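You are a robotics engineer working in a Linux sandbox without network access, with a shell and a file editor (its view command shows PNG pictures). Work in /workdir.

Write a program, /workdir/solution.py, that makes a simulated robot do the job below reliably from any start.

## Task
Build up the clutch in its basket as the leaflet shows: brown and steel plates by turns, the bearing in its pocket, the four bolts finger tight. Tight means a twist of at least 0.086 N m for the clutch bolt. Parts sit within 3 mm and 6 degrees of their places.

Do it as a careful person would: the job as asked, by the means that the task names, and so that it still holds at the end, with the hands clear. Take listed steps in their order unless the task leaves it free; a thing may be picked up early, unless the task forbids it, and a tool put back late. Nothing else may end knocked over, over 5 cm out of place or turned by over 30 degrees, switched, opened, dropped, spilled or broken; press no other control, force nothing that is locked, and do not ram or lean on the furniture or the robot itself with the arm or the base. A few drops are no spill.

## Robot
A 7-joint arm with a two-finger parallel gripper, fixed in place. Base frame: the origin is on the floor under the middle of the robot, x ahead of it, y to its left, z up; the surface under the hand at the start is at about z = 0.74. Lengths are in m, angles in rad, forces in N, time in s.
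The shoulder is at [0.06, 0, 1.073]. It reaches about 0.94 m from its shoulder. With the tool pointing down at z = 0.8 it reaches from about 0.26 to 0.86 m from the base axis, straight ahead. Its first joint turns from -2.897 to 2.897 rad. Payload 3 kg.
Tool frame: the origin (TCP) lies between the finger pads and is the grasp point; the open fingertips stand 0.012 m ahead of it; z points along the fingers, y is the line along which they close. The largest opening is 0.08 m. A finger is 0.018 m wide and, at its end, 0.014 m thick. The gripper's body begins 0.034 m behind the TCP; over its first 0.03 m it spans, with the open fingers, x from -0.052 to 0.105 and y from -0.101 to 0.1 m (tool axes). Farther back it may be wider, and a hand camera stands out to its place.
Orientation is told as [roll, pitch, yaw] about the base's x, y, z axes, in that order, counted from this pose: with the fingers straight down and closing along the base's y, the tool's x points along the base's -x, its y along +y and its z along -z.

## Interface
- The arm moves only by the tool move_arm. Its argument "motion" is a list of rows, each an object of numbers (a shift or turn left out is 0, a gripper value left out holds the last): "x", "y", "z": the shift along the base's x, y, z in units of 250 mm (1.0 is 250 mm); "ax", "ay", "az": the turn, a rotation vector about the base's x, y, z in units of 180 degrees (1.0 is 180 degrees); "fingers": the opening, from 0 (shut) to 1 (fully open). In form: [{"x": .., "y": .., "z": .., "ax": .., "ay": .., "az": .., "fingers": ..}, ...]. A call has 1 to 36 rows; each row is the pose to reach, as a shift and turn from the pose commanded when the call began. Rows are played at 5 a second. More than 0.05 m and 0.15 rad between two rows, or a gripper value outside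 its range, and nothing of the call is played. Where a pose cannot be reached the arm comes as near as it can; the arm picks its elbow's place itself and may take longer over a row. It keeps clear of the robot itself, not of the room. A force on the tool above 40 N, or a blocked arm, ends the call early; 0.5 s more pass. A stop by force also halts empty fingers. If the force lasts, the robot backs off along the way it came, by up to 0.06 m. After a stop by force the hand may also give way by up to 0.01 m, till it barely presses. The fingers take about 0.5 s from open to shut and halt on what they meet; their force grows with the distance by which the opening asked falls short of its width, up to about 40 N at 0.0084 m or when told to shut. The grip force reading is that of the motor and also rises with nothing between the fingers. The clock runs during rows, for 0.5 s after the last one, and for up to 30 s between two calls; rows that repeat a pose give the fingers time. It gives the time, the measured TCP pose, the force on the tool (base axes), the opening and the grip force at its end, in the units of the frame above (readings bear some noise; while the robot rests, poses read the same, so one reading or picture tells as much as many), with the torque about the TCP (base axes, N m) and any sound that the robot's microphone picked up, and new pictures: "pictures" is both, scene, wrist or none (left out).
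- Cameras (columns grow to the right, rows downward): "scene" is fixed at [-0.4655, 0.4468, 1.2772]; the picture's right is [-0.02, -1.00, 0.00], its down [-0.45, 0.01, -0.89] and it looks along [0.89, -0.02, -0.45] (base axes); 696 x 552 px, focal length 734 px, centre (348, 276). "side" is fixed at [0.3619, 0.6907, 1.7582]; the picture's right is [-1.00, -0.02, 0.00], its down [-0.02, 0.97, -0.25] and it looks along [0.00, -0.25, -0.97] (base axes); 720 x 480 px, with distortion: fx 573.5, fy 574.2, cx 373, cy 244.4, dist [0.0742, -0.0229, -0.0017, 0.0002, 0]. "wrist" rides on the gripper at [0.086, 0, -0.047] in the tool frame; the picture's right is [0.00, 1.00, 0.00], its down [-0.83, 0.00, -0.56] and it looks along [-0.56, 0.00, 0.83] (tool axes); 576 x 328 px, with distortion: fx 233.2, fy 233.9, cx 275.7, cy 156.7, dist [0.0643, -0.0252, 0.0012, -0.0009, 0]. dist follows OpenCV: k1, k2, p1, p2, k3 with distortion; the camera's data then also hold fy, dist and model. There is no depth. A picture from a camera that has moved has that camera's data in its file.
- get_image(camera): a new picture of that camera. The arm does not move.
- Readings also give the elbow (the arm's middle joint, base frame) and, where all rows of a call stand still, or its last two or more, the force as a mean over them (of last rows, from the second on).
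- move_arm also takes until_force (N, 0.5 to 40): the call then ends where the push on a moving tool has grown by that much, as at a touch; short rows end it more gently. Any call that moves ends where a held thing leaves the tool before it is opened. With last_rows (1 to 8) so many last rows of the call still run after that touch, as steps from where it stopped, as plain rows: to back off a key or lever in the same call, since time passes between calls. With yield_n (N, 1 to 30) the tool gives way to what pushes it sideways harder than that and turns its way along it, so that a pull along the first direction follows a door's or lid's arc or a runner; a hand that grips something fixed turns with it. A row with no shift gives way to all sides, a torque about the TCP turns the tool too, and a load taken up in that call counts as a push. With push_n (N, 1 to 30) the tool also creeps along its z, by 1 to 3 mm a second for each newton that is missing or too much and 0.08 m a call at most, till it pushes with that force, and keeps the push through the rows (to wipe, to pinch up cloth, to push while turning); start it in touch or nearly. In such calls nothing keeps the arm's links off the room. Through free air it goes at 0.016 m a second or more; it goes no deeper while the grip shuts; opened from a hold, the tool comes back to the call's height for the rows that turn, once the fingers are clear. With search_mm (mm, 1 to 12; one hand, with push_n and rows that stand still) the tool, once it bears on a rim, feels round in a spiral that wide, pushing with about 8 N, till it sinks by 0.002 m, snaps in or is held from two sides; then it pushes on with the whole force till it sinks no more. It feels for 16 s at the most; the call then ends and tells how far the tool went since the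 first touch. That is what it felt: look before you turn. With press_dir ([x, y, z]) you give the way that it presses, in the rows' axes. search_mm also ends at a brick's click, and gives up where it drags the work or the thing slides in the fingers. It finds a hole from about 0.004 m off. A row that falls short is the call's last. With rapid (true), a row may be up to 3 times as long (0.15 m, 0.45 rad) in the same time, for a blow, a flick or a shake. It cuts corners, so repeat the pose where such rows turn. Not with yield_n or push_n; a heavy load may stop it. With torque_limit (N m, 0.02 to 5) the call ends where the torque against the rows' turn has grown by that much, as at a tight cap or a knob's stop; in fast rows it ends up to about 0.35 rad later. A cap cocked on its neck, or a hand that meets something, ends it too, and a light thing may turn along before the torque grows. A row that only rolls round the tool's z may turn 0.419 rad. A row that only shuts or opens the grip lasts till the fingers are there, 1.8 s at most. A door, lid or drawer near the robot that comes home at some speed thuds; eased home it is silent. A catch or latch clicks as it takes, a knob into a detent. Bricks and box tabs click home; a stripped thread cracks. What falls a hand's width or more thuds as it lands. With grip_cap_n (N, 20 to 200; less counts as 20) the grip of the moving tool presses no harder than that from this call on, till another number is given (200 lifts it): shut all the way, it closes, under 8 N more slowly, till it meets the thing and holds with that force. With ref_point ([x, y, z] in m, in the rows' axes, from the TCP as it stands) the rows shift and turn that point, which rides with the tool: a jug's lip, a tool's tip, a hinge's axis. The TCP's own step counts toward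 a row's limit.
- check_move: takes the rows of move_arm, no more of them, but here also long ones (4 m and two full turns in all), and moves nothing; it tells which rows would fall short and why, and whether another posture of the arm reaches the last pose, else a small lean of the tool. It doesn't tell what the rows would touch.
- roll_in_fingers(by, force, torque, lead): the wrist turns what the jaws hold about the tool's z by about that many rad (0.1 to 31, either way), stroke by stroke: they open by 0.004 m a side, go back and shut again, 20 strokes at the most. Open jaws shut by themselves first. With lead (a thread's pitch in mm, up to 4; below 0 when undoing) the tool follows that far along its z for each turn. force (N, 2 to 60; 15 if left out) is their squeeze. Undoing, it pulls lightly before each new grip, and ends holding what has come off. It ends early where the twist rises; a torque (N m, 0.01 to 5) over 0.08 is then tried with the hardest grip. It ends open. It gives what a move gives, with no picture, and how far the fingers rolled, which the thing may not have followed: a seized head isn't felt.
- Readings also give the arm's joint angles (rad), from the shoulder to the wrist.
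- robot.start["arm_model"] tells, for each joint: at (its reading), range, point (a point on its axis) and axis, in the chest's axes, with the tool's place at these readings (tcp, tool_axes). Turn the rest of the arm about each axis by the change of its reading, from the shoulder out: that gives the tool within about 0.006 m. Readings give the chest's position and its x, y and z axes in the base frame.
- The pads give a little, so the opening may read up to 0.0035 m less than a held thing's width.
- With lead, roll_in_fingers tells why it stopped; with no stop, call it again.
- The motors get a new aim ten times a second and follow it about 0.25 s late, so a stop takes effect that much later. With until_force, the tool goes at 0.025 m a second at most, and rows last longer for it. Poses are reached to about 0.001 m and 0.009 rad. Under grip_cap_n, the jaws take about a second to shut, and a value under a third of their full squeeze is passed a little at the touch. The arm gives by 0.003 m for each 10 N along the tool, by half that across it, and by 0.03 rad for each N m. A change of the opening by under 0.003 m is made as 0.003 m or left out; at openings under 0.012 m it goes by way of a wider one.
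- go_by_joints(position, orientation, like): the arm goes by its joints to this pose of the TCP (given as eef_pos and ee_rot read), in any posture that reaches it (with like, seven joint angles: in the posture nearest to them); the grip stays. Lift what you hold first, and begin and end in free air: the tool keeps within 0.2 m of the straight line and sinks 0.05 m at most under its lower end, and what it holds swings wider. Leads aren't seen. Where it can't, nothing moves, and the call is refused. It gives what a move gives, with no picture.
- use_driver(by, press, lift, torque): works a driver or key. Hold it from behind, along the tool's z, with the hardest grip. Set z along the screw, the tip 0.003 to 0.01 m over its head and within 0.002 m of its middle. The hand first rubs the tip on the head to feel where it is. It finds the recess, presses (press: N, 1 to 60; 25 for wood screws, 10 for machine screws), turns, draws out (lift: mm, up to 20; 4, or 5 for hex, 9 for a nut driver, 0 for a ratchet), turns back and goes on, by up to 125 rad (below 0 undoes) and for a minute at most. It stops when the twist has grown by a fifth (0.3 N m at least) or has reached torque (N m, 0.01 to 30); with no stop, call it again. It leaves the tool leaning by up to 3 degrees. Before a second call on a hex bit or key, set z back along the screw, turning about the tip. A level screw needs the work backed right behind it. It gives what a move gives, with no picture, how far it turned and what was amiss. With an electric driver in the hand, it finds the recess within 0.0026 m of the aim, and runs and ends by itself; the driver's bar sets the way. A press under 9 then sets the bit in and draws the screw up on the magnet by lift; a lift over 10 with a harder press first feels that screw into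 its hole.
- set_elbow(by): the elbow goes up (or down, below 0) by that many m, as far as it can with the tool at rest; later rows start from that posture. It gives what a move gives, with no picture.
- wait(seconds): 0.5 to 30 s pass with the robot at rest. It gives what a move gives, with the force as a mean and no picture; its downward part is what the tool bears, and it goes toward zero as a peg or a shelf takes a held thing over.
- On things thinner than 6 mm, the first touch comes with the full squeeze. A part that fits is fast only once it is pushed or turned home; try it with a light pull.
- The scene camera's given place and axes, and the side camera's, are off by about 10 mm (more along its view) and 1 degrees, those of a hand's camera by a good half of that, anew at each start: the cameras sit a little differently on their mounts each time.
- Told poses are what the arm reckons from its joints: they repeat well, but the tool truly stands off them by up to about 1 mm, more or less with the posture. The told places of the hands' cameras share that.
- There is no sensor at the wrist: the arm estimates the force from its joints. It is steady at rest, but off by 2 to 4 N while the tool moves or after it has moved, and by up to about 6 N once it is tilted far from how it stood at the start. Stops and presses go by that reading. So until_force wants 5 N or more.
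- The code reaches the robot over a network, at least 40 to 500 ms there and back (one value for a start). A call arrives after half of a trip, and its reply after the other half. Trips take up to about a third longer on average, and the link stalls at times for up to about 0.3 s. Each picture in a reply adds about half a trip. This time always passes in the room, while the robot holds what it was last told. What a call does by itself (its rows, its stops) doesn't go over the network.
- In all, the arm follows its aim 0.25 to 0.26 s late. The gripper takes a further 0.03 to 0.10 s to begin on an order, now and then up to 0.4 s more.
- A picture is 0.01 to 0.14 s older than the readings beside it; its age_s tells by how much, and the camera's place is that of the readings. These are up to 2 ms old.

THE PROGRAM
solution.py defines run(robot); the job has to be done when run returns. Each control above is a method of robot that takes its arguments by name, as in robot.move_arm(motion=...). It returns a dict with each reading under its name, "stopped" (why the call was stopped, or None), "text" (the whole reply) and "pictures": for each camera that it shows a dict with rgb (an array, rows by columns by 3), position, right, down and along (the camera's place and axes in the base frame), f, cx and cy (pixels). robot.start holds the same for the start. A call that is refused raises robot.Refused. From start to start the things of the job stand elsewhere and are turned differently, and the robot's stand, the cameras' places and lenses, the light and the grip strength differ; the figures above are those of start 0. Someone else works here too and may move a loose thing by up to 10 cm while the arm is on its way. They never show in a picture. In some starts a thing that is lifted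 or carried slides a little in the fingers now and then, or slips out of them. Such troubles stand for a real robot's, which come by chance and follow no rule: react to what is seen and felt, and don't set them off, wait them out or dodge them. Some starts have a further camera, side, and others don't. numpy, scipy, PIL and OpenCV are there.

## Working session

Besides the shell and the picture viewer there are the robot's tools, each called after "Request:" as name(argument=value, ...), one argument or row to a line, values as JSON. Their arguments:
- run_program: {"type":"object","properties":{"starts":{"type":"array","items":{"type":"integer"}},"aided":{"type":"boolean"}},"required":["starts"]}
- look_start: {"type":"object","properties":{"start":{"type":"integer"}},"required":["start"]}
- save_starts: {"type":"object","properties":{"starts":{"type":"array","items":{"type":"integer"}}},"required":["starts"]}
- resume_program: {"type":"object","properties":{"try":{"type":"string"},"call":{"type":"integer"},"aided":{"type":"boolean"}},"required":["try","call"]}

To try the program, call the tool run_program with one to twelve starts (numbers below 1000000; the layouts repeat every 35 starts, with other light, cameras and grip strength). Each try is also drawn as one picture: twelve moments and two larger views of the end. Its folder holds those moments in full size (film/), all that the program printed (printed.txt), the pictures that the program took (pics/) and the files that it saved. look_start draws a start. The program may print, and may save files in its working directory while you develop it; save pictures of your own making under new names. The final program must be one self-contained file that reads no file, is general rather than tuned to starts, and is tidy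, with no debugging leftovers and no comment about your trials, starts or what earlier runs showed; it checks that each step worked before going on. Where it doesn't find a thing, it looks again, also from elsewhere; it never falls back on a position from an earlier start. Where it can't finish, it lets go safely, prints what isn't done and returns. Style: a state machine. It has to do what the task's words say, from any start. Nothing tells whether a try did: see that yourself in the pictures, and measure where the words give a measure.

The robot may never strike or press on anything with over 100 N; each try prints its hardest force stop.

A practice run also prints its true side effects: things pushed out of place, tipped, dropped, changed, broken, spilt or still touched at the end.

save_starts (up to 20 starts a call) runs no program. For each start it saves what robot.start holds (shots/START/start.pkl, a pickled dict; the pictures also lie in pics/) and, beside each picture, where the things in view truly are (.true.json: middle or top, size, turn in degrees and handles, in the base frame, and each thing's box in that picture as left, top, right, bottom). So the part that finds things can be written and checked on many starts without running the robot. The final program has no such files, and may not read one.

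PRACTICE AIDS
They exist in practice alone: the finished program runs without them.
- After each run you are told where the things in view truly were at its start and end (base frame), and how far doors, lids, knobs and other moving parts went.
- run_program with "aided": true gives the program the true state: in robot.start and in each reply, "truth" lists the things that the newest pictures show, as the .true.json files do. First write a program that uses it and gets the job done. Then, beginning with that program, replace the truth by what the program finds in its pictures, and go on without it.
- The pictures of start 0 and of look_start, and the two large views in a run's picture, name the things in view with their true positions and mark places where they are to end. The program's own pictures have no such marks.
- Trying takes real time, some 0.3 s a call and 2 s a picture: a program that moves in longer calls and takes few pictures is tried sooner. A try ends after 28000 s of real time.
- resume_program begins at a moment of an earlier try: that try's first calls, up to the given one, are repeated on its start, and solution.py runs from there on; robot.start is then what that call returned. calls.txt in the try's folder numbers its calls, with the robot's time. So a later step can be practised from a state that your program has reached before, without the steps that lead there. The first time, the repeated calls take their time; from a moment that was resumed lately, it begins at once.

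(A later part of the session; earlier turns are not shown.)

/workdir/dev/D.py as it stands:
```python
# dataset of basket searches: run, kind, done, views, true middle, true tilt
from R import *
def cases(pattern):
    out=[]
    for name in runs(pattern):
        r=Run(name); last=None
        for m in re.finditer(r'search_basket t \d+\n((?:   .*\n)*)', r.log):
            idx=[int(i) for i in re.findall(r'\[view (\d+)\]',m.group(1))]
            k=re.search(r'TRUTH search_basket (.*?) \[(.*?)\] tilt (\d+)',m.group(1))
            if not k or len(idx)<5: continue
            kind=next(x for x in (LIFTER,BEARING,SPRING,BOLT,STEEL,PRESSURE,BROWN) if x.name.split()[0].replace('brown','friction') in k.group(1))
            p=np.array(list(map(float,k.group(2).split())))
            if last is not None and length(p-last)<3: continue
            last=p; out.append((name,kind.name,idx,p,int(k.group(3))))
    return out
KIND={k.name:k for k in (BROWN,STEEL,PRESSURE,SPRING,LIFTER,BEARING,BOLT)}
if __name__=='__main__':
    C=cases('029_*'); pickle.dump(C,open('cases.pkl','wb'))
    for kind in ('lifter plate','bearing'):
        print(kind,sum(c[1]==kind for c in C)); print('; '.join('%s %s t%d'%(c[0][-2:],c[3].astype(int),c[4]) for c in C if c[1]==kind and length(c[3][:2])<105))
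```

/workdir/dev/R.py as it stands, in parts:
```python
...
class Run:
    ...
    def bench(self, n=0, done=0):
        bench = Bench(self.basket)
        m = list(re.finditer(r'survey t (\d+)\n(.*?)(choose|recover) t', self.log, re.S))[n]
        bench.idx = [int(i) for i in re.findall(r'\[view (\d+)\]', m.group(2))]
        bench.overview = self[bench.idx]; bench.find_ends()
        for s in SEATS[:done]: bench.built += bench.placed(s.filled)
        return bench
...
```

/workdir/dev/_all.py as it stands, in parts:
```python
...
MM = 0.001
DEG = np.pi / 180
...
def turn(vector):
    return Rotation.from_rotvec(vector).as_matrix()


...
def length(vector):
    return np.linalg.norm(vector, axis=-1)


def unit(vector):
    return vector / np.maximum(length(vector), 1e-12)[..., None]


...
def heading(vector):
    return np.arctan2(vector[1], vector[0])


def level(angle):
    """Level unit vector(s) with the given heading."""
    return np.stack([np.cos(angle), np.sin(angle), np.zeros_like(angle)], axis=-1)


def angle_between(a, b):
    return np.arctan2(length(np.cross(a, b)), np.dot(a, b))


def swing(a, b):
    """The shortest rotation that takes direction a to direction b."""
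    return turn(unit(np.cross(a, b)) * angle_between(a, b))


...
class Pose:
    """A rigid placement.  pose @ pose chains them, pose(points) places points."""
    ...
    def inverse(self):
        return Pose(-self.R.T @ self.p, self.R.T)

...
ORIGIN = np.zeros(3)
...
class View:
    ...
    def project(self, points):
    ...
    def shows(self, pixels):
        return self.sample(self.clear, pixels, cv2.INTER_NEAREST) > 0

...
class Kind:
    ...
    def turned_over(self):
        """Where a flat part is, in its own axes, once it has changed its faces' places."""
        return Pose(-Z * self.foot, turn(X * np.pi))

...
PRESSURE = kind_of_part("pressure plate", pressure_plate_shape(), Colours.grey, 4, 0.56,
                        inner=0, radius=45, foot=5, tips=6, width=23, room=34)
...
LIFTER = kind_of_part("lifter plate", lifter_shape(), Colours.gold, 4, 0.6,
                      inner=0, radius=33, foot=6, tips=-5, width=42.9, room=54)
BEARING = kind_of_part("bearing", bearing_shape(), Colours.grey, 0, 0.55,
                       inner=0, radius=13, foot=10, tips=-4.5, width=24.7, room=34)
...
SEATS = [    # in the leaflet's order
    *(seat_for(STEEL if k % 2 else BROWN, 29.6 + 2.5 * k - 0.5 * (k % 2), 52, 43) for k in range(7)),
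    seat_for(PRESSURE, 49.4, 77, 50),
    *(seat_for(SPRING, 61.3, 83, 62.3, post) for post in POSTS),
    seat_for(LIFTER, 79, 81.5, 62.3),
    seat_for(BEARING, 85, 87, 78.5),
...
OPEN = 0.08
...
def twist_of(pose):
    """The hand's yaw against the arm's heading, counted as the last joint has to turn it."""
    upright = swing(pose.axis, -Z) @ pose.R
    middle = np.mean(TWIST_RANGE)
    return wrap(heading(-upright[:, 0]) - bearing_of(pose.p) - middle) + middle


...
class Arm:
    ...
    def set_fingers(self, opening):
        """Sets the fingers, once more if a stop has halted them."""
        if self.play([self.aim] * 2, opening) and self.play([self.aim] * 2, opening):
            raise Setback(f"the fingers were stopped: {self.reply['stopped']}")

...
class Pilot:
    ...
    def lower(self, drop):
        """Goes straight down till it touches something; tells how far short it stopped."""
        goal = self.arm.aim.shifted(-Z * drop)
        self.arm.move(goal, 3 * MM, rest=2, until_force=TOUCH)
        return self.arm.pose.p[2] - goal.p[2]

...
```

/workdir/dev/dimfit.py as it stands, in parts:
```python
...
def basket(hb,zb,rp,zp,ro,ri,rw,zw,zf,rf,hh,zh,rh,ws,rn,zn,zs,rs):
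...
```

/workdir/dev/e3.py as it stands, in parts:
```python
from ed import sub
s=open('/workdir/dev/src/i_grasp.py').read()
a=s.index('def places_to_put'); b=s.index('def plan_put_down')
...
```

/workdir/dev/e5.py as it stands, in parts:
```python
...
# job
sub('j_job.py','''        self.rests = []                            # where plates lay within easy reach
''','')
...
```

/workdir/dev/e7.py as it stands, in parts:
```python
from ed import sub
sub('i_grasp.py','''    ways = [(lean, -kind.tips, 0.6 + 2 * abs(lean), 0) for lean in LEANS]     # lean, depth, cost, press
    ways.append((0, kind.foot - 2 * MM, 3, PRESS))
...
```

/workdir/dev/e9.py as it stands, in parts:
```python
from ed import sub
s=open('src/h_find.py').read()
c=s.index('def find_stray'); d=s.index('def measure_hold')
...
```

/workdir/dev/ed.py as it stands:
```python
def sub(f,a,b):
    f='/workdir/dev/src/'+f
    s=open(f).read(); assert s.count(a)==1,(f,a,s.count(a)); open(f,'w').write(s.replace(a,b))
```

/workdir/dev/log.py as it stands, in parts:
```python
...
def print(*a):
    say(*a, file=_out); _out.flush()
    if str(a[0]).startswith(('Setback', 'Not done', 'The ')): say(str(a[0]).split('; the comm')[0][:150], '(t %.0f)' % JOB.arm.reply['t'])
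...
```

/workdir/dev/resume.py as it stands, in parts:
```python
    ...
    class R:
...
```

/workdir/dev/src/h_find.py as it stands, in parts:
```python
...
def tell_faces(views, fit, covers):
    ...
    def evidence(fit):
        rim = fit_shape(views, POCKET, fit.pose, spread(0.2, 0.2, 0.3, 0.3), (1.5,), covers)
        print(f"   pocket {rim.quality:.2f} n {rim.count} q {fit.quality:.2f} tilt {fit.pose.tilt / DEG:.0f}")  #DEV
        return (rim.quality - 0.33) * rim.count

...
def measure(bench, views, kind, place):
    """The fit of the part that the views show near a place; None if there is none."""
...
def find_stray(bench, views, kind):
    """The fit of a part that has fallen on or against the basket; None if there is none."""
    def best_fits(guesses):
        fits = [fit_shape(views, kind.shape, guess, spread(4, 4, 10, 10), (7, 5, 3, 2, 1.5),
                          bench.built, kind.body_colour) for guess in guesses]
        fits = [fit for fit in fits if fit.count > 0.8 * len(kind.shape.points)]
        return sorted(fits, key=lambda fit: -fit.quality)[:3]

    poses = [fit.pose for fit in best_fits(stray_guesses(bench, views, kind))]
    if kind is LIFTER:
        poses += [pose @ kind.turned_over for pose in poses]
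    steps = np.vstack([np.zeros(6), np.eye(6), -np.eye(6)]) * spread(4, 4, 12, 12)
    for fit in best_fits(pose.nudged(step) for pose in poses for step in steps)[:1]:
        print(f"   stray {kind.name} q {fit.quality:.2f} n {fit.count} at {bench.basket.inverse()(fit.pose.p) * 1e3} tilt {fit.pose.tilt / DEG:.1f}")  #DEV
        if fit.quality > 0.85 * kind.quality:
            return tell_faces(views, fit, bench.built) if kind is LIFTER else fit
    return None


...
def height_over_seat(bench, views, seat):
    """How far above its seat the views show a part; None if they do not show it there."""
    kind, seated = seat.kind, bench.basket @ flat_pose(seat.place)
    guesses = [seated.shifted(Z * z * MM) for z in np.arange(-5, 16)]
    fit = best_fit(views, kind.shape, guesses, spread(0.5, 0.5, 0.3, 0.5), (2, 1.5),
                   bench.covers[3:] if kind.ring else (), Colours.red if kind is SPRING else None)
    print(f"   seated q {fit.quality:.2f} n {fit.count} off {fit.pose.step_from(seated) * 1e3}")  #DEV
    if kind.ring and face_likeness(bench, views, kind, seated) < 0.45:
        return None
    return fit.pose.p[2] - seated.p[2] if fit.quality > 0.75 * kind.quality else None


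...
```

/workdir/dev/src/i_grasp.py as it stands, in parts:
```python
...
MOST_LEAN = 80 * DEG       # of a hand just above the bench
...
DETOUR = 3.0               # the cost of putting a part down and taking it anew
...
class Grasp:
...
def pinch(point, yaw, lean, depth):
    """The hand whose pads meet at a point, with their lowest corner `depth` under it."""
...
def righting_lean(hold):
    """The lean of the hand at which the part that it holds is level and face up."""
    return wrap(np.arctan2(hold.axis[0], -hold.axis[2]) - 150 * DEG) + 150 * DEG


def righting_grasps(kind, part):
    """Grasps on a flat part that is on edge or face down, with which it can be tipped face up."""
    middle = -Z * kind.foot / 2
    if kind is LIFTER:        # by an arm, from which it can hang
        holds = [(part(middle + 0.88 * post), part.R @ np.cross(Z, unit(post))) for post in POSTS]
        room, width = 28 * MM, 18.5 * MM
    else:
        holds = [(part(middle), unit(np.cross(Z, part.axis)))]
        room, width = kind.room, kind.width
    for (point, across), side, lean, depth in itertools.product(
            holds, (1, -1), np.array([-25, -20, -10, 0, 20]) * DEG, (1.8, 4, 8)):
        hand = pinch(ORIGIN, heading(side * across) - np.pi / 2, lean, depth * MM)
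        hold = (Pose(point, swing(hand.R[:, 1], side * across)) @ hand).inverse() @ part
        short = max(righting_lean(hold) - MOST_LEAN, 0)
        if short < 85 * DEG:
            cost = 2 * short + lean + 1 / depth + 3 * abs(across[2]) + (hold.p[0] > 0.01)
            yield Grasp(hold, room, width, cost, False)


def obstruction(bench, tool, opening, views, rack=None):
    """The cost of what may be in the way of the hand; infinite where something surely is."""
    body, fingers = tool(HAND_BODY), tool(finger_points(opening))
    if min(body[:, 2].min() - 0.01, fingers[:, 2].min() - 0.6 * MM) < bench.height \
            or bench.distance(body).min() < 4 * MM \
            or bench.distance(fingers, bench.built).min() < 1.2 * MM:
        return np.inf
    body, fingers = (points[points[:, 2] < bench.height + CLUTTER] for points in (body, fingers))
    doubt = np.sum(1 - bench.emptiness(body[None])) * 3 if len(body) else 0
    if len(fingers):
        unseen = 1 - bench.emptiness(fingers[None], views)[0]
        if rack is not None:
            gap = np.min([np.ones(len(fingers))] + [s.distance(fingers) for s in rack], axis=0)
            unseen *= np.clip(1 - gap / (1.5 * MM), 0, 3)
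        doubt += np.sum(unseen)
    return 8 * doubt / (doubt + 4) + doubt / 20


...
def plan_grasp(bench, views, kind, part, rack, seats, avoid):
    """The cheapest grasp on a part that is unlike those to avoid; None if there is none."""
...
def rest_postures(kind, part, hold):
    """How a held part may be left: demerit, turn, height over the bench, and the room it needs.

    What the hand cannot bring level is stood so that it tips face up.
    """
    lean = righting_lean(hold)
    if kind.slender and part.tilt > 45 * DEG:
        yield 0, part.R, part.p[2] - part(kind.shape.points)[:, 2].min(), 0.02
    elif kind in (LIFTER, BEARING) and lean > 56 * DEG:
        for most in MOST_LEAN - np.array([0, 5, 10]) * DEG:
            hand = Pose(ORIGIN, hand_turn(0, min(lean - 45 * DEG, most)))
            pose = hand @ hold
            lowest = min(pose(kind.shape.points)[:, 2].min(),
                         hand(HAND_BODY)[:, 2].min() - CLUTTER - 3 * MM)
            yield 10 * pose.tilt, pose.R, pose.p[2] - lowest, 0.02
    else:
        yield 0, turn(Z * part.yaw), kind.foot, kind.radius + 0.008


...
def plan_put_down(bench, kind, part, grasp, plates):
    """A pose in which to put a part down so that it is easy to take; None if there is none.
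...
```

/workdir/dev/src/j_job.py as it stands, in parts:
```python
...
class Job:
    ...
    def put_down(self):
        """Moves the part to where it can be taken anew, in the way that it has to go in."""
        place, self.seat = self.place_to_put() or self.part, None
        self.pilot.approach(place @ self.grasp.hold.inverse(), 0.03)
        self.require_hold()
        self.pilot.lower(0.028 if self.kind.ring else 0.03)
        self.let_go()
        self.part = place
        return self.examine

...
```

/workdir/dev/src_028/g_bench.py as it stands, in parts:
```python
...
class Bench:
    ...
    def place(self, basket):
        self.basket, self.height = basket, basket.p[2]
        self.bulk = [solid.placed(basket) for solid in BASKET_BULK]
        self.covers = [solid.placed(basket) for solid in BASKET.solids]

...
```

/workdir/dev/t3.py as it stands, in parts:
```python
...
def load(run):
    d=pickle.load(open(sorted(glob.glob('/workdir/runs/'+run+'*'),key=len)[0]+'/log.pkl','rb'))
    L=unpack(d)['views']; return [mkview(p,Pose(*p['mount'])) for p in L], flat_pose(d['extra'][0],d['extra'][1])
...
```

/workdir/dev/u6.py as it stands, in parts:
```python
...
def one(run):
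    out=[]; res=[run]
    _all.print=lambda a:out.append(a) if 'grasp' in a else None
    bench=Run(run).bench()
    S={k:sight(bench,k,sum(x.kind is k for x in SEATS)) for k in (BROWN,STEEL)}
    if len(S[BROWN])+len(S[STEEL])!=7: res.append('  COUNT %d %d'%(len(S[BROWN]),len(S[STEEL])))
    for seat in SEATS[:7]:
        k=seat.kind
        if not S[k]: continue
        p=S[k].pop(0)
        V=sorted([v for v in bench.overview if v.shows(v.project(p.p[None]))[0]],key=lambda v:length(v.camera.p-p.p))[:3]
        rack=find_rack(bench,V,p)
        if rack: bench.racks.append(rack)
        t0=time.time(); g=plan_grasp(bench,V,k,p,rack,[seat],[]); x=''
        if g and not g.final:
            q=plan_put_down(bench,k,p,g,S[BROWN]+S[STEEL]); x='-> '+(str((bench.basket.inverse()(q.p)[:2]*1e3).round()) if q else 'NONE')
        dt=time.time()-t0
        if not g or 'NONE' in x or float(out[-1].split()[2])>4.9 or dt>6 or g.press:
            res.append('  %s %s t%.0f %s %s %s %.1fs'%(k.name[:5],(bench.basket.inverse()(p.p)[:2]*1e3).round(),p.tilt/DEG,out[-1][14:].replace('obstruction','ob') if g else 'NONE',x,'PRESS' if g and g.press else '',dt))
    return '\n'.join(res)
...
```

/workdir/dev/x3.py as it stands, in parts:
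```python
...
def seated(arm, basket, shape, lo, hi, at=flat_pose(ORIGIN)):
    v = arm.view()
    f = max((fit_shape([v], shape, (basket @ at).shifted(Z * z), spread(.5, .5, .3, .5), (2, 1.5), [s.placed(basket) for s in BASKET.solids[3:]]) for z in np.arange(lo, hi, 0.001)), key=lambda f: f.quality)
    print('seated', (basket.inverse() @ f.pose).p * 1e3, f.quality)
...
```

```bash
cd /workdir/dev; cat > e10.py <<'EOF'
from ed import sub
sub('h_find.py','(rim.quality - 0.33)','(rim.quality - 0.2)')
sub('h_find.py','if fit.quality > 0.85 * kind.quality:','if fit.quality > 0.95 * kind.quality:')
sub('h_find.py','''    return fit.pose.p[2] - seated.p[2] if fit.quality > 0.75 * kind.quality else None''','''    least = kind.quality * (0.75 if kind.ring or kind is PRESSURE else 1)    # the wall shades these
    return fit.pose.p[2] - seated.p[2] if fit.quality > least else None''')
s=open('src/i_grasp.py').read()
a=s.index('def righting_grasps'); b=s.index('def obstruction')
new='''def righting_grasps(kind, part):
    """Grasps on a flat part that is on edge or face down, with which it can be tipped face up.

    It must not come to stand above the fingers, on which it would stay hooked.
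    """
    if kind is LIFTER:        # where, across what, how wide: an arm, two arms, or the arms' ends
        ways = [(reach * MM * level(angle), level(angle + np.pi / 2), width * MM)
                for reach, first, width in ((22, 45, 18.5), (17.6, 0, 54), (0, 45, 68))
                for angle in (first + 90 * np.arange(4)) * DEG]
    else:
        ways = [(ORIGIN, side * unit(np.cross(Z @ part.R, Z)), kind.width) for side in (1, -1)]
    for (point, across, width), side, lean, depth in itertools.product(
            ways, (1, -1), np.array([-25, -20, -10, 0, 20]) * DEG, (1.8, 4, 8)):
        across = side * part.R @ across
        hand = pinch(ORIGIN, heading(across) - np.pi / 2, lean, depth * MM)
        hand = Pose(part(point - Z * kind.foot / 2), swing(hand.R[:, 1], across)) @ hand
        hold = hand.inverse() @ part
        short = max(righting_lean(hold) - MOST_LEAN, 0)
        if hold.p[0] < 12 * MM or short > MOST_TILT:
            cost = 2 * short + lean + 1 / depth + 3 * abs(across[2]) + DETOUR * (short > MOST_TILT)
            yield Grasp(hold, width + 10 * MM, width, cost + 30 * (hold.p[0] + 0.022), False)


'''
open('src/i_grasp.py','w').write(s[:a]+new+s[b:])
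sub('i_grasp.py','''PRESS = ''','''MOST_TILT = 85 * DEG       # from which a part still tips face up
PRESS = ''')
sub('i_grasp.py','''    elif kind in (LIFTER, BEARING) and lean > 56 * DEG:
''','''    elif kind in (LIFTER, BEARING) and lean > MOST_LEAN + MOST_TILT:
        yield 0, turn(Z * part.yaw) @ kind.turned_over.R, 0, kind.radius + 0.008
    elif kind in (LIFTER, BEARING) and lean > 56 * DEG:
''')
sub('j_job.py','''        self.pilot.lower(0.028 if self.kind.ring else 0.03)
''','''        self.pilot.lower(0.028 if self.kind.ring else 0.03)
        if self.kind is LIFTER and 20 * DEG < place.tilt < MOST_TILT:
            self.arm.set_fingers(OPEN)      # lets it tip over freely
''')
EOF
python3 e10.py
cat > u4.py <<'EOF'
from D import *
import time,_all
out=[]
_all.print=lambda a:out.append(a) if 'grasp' in a else None
def show(bench,V,k,name,p):
    seats=[x for x in SEATS if x.kind is k][:1]; B=bench.basket
    t=time.time(); g=plan_grasp(bench,V,k,p,None,seats,[])
    if g is None and k is BEARING: p=p@k.turned_over; g=plan_grasp(bench,V,k,p,None,seats,[])
    line='%s %s %s'%(k.name[:6],name,g and ' '.join(out[-1].split()[2:]).replace('obstruction','ob')+' RL %d x %.0f'%(righting_lean(g.hold)/DEG,g.hold.p[0]*1e3))
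    if g and not g.final:
        q=plan_put_down(bench,k,p,g,[])
        if q: h=q@g.hold.inverse(); line+=' | put %s tilt %.0f low %.0f lean %.0f tw %.0f'%((B.inverse()(q.p)*1e3).round(),q.tilt/DEG,(q(k.shape.points)[:,2].min()-bench.height)*1e3,angle_between(h.axis,-Z)/DEG,twist_of(h)/DEG)
        else: line+=' NO PLACE'
    print(line,'%.0fs'%(time.time()-t),flush=True)
C=pickle.load(open('cases.pkl','rb')); cur=None
for n,(name,kn,idx,p,tilt) in enumerate(C):
    kind=KIND[kn]
    if kind.ring or not(length(p[:2])<105 or 40<tilt<179 or tilt>170 and kind is LIFTER) or p[2]<-50: continue
    if cur!=name: r=Run(name); cur=name
    done=next(i for i,s in enumerate(SEATS) if s.kind is kind)
    ns=[i for i,m in enumerate(re.finditer(r'survey t (\d+)\n(.*?)(choose|recover) t', r.log, re.S)) if int(re.search(r'\[view (\d+)',m.group(2)).group(1))>idx[-1]]
    bench=r.bench(ns[0] if ns else -1,done); V=r[idx]
    f=find_stray(bench,V,kind) if length(p[:2])<105 else measure(bench,(V:=sorted([v for v in bench.overview if v.shows(v.project(r.basket(p*MM)[None]))[0]],key=lambda v:length(v.camera.p-r.basket(p*MM)))[:2]),kind,r.basket(p*MM))
    if f: show(bench,V,kind,'%s %s t%d'%(name[-2:],p.astype(int),tilt),f.pose)
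    else: print(name,p,'not measured')
EOF
export OMP_NUM_THREADS=1 OPENBLAS_NUM_THREADS=1; timeout 560 python3 u4.py; grep -h -B0 'seated q' ../runs/028_*/log.txt | wc -l; timeout 100 python3 st.py 028 | head -30
```

```text
lifter 16 [-93  30   8] t11 4.73 own 1.40 final False twist -10 lean 9 r 617 yaw 1 room 54 ob 0.23 tips 7.7 RL -20 x 3 | put [-159.  -90.    6.] tilt 0 low 0 lean 20 tw 47 0s
lifter 16 [-102  128    8] t168 5.77 own 2.20 final False twist 27 lean 25 r 613 yaw 45 room 64 ob 0.04 tips 3.4 RL 143 x -12 | put [-165.  159.   57.] tilt 63 low 30 lean 80 tw -98 0s
lifter 19 [-112   62    9] t166 5.67 own 2.13 final False twist 18 lean 25 r 536 yaw 40 room 64 ob 0.00 tips 5.7 RL 140 x -12 | put [-66. 126.  57.] tilt 61 low 30 lean 80 tw 123 1s
lifter 19 [-7 20 75] t47 0.50 own 0.35 final True twist -9 lean 39 r 649 yaw -1 room 54 ob 0.00 tips 56.8 RL -9 x -0 0s
bearin 19 [-19 -11  84] t180 0.06 own 0.00 final True twist 46 lean 1 r 623 yaw 59 room 34 ob 0.00 tips 83.7 RL 0 x -0 0s
lifter 20 [-20  15  73] t37 1.64 own 1.55 final True twist 13 lean 9 r 556 yaw 33 room 78 ob 0.00 tips 64.4 RL 29 x -5 0s
lifter 20 [-19  18  61] t19 0.67 own 0.50 final True twist 123 lean 18 r 565 yaw 145 room 78 ob 0.00 tips 53.0 RL 0 x -0 0s
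lifter 21 [-109  130    7] t168 9.43 own 2.90 final False twist -40 lean 27 r 522 yaw -35 room 28 ob 3.38 tips 3.0 RL 146 x -12 | put [-27. 138.  41.] tilt 76 low 6 lean 70 tw 132 1s
lifter 21 [-43 139   1] t180 7.08 own 3.88 final False twist -68 lean 20 r 604 yaw -66 room 78 ob 0.00 tips 0.9 RL 159 x 7 | put [-111.  -90.   63.] tilt 90 low 29 lean 70 tw -82 1s
lifter 21 [-110    3    9] t164 14.30 own 3.43 final False twist -24 lean 22 r 530 yaw -33 room 28 ob 7.75 tips 7.7 RL 147 x -11 | put [-84. 144.  42.] tilt 78 low 8 lean 70 tw 41 1s
lifter 21 [-98  99   1] t180 7.02 own 3.39 final False twist -32 lean 20 r 535 yaw -32 room 64 ob 0.00 tips 2.0 RL 159 x -9 | put [-108.  -87.   46.] tilt 90 low 18 lean 70 tw -83 1s
lifter 21 [-3 12 79] t0 0.12 own 0.00 final True twist 14 lean 0 r 650 yaw 5 room 54 ob 0.00 tips 79.5 RL 0 x -0 0s
lifter 22 [-127   52   10] t167 8.34 own 4.18 final False twist 31 lean 15 r 466 yaw 61 room 64 ob 0.64 tips 1.7 RL 164 x -12 | put [-51. 135.  57.] tilt 84 low 29 lean 80 tw 116 1s
lifter 22 [ -7 -14  79] t19 0.57 own 0.50 final True twist 23 lean 19 r 569 yaw 41 room 78 ob 0.00 tips 74.4 RL 0 x -0 0s
lifter 22 [-51  80   9] t168 9.84 own 6.62 final False twist -85 lean 25 r 562 yaw -55 room 64 ob 0.00 tips 2.1 RL 166 x -10 | put [ 54. 129.   0.] tilt 180 low 0 lean 14 tw 157 0s
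029_start22 [ -60. -100.   12.] not measured
lifter 25 [-140   69    4] t178 6.44 own 3.22 final False twist -79 lean 25 r 504 yaw -71 room 64 ob 0.00 tips 0.7 RL 155 x -8 | put [-81. 135.  46.] tilt 86 low 19 lean 70 tw 122 1s
lifter 28 [-116   63    8] t167 13.92 own 3.05 final False twist 10 lean 22 r 559 yaw 17 room 28 ob 7.31 tips 4.1 RL 150 x -14 | put [-78. 129.  40.] tilt 80 low 5 lean 70 tw 123 1s
lifter 28 [ 0 79 26] t90 3.89 own 0.65 final False twist -87 lean 25 r 699 yaw -81 room 64 ob 0.00 tips 36.6 RL 64 x 10 | put [-81. 135.  23.] tilt 45 low 0 lean 20 tw 48 1s
lifter 29 [-12   4  80] t9 0.63 own 0.50 final True twist 115 lean 9 r 684 yaw 119 room 78 ob 0.00 tips 72.6 RL 0 x -0 0s
lifter 30 [-11  -3  80] t0 0.16 own 0.00 final True twist -5 lean 0 r 618 yaw -1 room 54 ob 0.00 tips 79.3 RL 0 x -0 0s
lifter 30 [-6 -1 80] t0 0.45 own 0.35 final True twist 26 lean 10 r 622 yaw 30 room 54 ob 0.00 tips 79.4 RL -9 x -0 0s
bearin 30 [-20 -13  83] t0 0.08 own 0.00 final True twist 52 lean 1 r 609 yaw 54 room 34 ob 0.00 tips 83.9 RL 0 x -0 1s
461
{'find_basket': 32, 'survey': 57, 'choose': 0, 'examine': 214, 'pick': 348, 'carry': 122, 'check_hold': 0, 'set_in': 188, 'verify': 49, 'recover': 5, 'put_down': 69, 'centre_bolt': 56, 'run_down': 328, 'tighten': 180}
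brown plate 48 searched []
    mean [-0.58  0.11  0.25 -0.08 -1.68 -0.1 ] sd [0.24 0.08 0.19 1.68 2.42 1.95] q [0.51 0.53 0.59]
steel plate 36 searched [('72', 0), ('75', 0), ('75', 0), ('76', 0), ('77', 0), ('77', 0), ('78', 0), ('80', 0), ('80', 0), ('80', 0), ('83', 0), ('83', 0), ('84', 0), ('84', 0), ('84', 0), ('85', 0)]
    mean [-0.17  0.12  0.08 -0.53 -0.08  0.78] sd [0.16 0.05 0.16 1.56 1.14 1.82] q [0.6  0.61 0.73]
pressure plate 12 searched []
    mean [-0.19  0.1  -0.02  0.49 -0.02  0.19] sd [0.16 0.1  0.14 2.82 1.31 2.17] q [0.62 0.67 0.78]
spring 48 searched []
    mean [-0.3   0.22 -0.01  3.24  4.61  0.07] sd [ 0.4   0.13  0.41  5.44 29.28  1.41] q [0.44 0.47 0.56]
lifter plate 12 searched []
    mean [-0.23  0.12  0.23 -0.22  2.24  0.05] sd [0.37 0.07 0.2  2.91 7.97 2.42] q [0.64 0.65 0.69]
bearing 11 searched [('84', 10)]
    mean [  0.31   0.11  -0.34  -0.29 -24.59   0.2 ] sd [ 0.33  0.06  0.25  2.43 19.31  0.93] q [0.6  0.61 0.63]
bolt bore 44 searched []
bolt 48 searched []
seated brown plate 48 q [0.58 0.6  0.67 0.72] z [-0.97 -0.42 -0.12  0.2   0.29]
seated steel plate 38 q [0.34 0.42 0.55 0.65] z [-0.75 -0.49 -0.02  0.65  9.29]
seated pressure plate 12 q [0.55 0.56 0.59 0.62] z [-1.09 -0.99 -0.72 -0.34 -0.25]
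seated spring 48 q [0.58 0.59 0.63 0.65] z [-1.8  -1.64 -0.11  0.98  1.2 ]
seated lifter plate 12 q [0.76 0.77 0.78 0.8 ] z [-0.13 -0.09  0.12  0.52  0.6 ]
seated bearing 18 q [0.36 0.36 0.4  0.72] z [-5.39 -5.37  0.39  1.55  1.59]
seated bolt 55 q [0.54 0.55 0.57 0.62] z [-1.4  -0.71  0.18  5.91  6.78]
```

```bash
cd /workdir/dev; wc -l src/*.py; cat build.py; cat dropcfg.py; cat drop.py; cat log.py
```

```text
  115 src/a_geometry.py
   99 src/b_shapes.py
   83 src/c_parts.py
  281 src/d_vision.py
   95 src/e_kinds.py
  177 src/f_arm.py
  221 src/g_bench.py
  227 src/h_find.py
  293 src/i_grasp.py
  379 src/j_job.py
 1970 total
import glob,sys
def source(extra=()):
    return ''.join(open(f).read() for f in sorted(glob.glob('/workdir/dev/src/*.py')))+''.join('\n\n'+open(f).read() for f in extra)
if __name__=='__main__':
    open('/workdir/solution.py','w').write(source(sys.argv[1:]))
DROPS={'lifter plate':4,'bearing':5}; SEED=1; NEAR,FAR=0.006,0.075; STOP_AT=14
import random
_follow = Pilot.follow
RNG = None
def _tell(job, tag):
    truth = LOG[-1]['truth']
    if not truth: return
    truth = truth if isinstance(truth, list) else sum((list(v) for v in truth.values()), [])
    key = job.kind.name.split()[0].replace('brown', 'friction')
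    for x in truth:
        p = job.bench.basket.inverse()(np.array(x['centre'])) * 1e3
        if key in x['name'] and (job.kind in (LIFTER, BEARING, PRESSURE) or length(p[:2]) < 120):
            print('   TRUTH', tag, x['name'], p.round(), 'tilt', x.get('tilt', 0))
def follow(self, path, opening):
    global RNG
    job = JOB
    RNG = RNG or random.Random(int(job.bench.basket.p[0] * 1e6) + SEED)
    if len(self.load) and job.seat is not None and DROPS.get(job.kind.name, 0) > 0 and self.arm.asked == job.grasp.shut:
        far = [apart((p @ job.grasp.hold).p, job.bench.basket.p) for p in path]
        rows = [k for k, d in enumerate(far) if NEAR < d < FAR and k < 30]
        if rows:
            DROPS[job.kind.name] -= 1
            k = RNG.choice(rows); arm = self.arm
            poses = (path + path[-1:] * 3)[:k + 3]
            w = arm.opening + (-0.012 if job.grasp.shut else 0.012)
            motion = [dict(r, fingers=(w if n > k else job.grasp.shut) / OPEN) for n, r in enumerate(rows_through(arm.aim, poses))]
            arm.call('move_arm', motion=motion)
            arm.play([arm.aim] * 5, job.grasp.shut)
            print('DROP %s at %.0f mm' % (job.kind.name, far[k] * 1e3))
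            job.setbacks = 0; job.avoid = []
            raise Setback('dropped for a test')
    return _follow(self, path, opening)
Pilot.follow = follow
for _name in ('verify', 'search_basket', 'examine'):
    def _wrapped(self, _f=getattr(Job, _name), _n=_name):
        kind = self.kind
        try: return _f(self)
        finally:
            if self.setbacks and kind is self.kind: _tell(self, _n)
    _wrapped.__name__ = _name
    setattr(Job, _name, _wrapped)
_choose = Job.choose
def choose(self):
    if len(SEATS) - len(self.todo) >= STOP_AT: return self.finish
    return _choose(self)
Job.choose = choose
import pickle, time, traceback
LOG = []; T0 = time.time()
_out = open('log.txt', 'w')
say = print
def print(*a):
    say(*a, file=_out); _out.flush()
    if str(a[0]).startswith(('Setback', 'Not done', 'The ')): say(str(a[0]).split('; the comm')[0][:150], '(t %.0f)' % JOB.arm.reply['t'])
_view, _play = Arm.view, Arm.play
def _logged_view(self, in_hand=False):
    r = self.robot.get_image(camera="wrist")
    picture = r["pictures"]["wrist"]
    jpg = cv2.imencode('.jpg', picture['rgb'], [cv2.IMWRITE_JPEG_QUALITY, 95, cv2.IMWRITE_JPEG_SAMPLING_FACTOR, cv2.IMWRITE_JPEG_SAMPLING_FACTOR_444])[1]
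    LOG.append(dict(picture, rgb=None, jpg=jpg, p=self.pose.p, R=self.pose.R, w=self.opening, truth=r.get('truth'), q=self.reply['joint angles'], t=self.reply['t'], mount=(self.mount.p, self.mount.R),
                    hold=in_hand and (JOB.kind.name, JOB.grasp.hold.p, JOB.grasp.hold.R)))
    print('   [view %d]' % (len(LOG) - 1))
    return View(picture, Pose() if in_hand else self.pose, self.opening, self.mount)
def _logged_play(self, poses, opening=None, **options):
    stop = _play(self, poses, opening, **options)
    r = self.reply
    print('   [t %.1f real %.0f n%d p %s err %s F %s w %.1f g %.0f %s %s]' % (r['t'], time.time() - T0, len(poses), np.round(self.pose.p * 1e3, 1), np.round(self.pose.step_from(poses[-1]) * 1e3, 1), r['ft_force'] + r['ft_torque'][2:], self.opening * 1e3, r['grasp_force'], stop or '', {k: v for k, v in r.items() if k not in KEYS and k != 'mean force'} or ''))
    return stop
KEYS = {'stopped', 'text', 't', 'eef_pos', 'ee_rot', 'ft_force', 'ft_torque', 'gripper_width', 'grasp_force', 'joint angles', 'elbow', 'chest position', 'chest axes', 'pictures', 'truth', "joints allow a turn about the tool's z of", 'arm_model', 'stops so far'}
Arm.view, Arm.play = _logged_view, _logged_play
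MIDDLE = {'brown plate': -1.5, 'steel plate': -1, 'pressure plate': 4, 'spring': 0, 'lifter plate': -3, 'bearing': -5, 'bolt': -0.9}
def _truth_of(job):
    truth = LOG[-1]['truth']
    if not truth: return
    truth = truth if isinstance(truth, list) else sum((list(v) for v in truth.values()), [])
    mid = job.held(Z * MIDDLE[job.kind.name] * MM)
    near = min(truth, key=lambda x: length(np.array(x['centre']) - mid) + (job.kind.name.split()[0].replace('brown', 'friction') not in x['name']))
    d = np.array(near['centre']) - mid
    if length(d) < 0.02: print('   truly', job.kind.name, 'off', job.arm.pose.R.T @ d * 1e3, 'tilt', near.get('tilt', 0), 'thought %.0f' % (job.held.tilt / DEG))
_check_hold = Job.check_hold
def check_hold(self):
    self.arm.view(in_hand=True); _truth_of(self)
    return _check_hold(self)
Job.check_hold = check_hold
np.set_printoptions(suppress=True, linewidth=200, precision=2)
def dump(extra=None):
    pickle.dump(dict(views=LOG, extra=extra), open('log.pkl', 'wb'))
def run(robot):
    global JOB
    JOB = job = Job(robot)
    t0 = time.time()
    try:
        job.run()
    except Exception:
        print(traceback.format_exc()); say(traceback.format_exc()[-600:])
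    finally:
        print('real time %.0f' % (time.time() - t0))
        dump(job.bench and (job.bench.basket.p, job.bench.basket.yaw, job.arm.mount.p, job.arm.mount.R))
```

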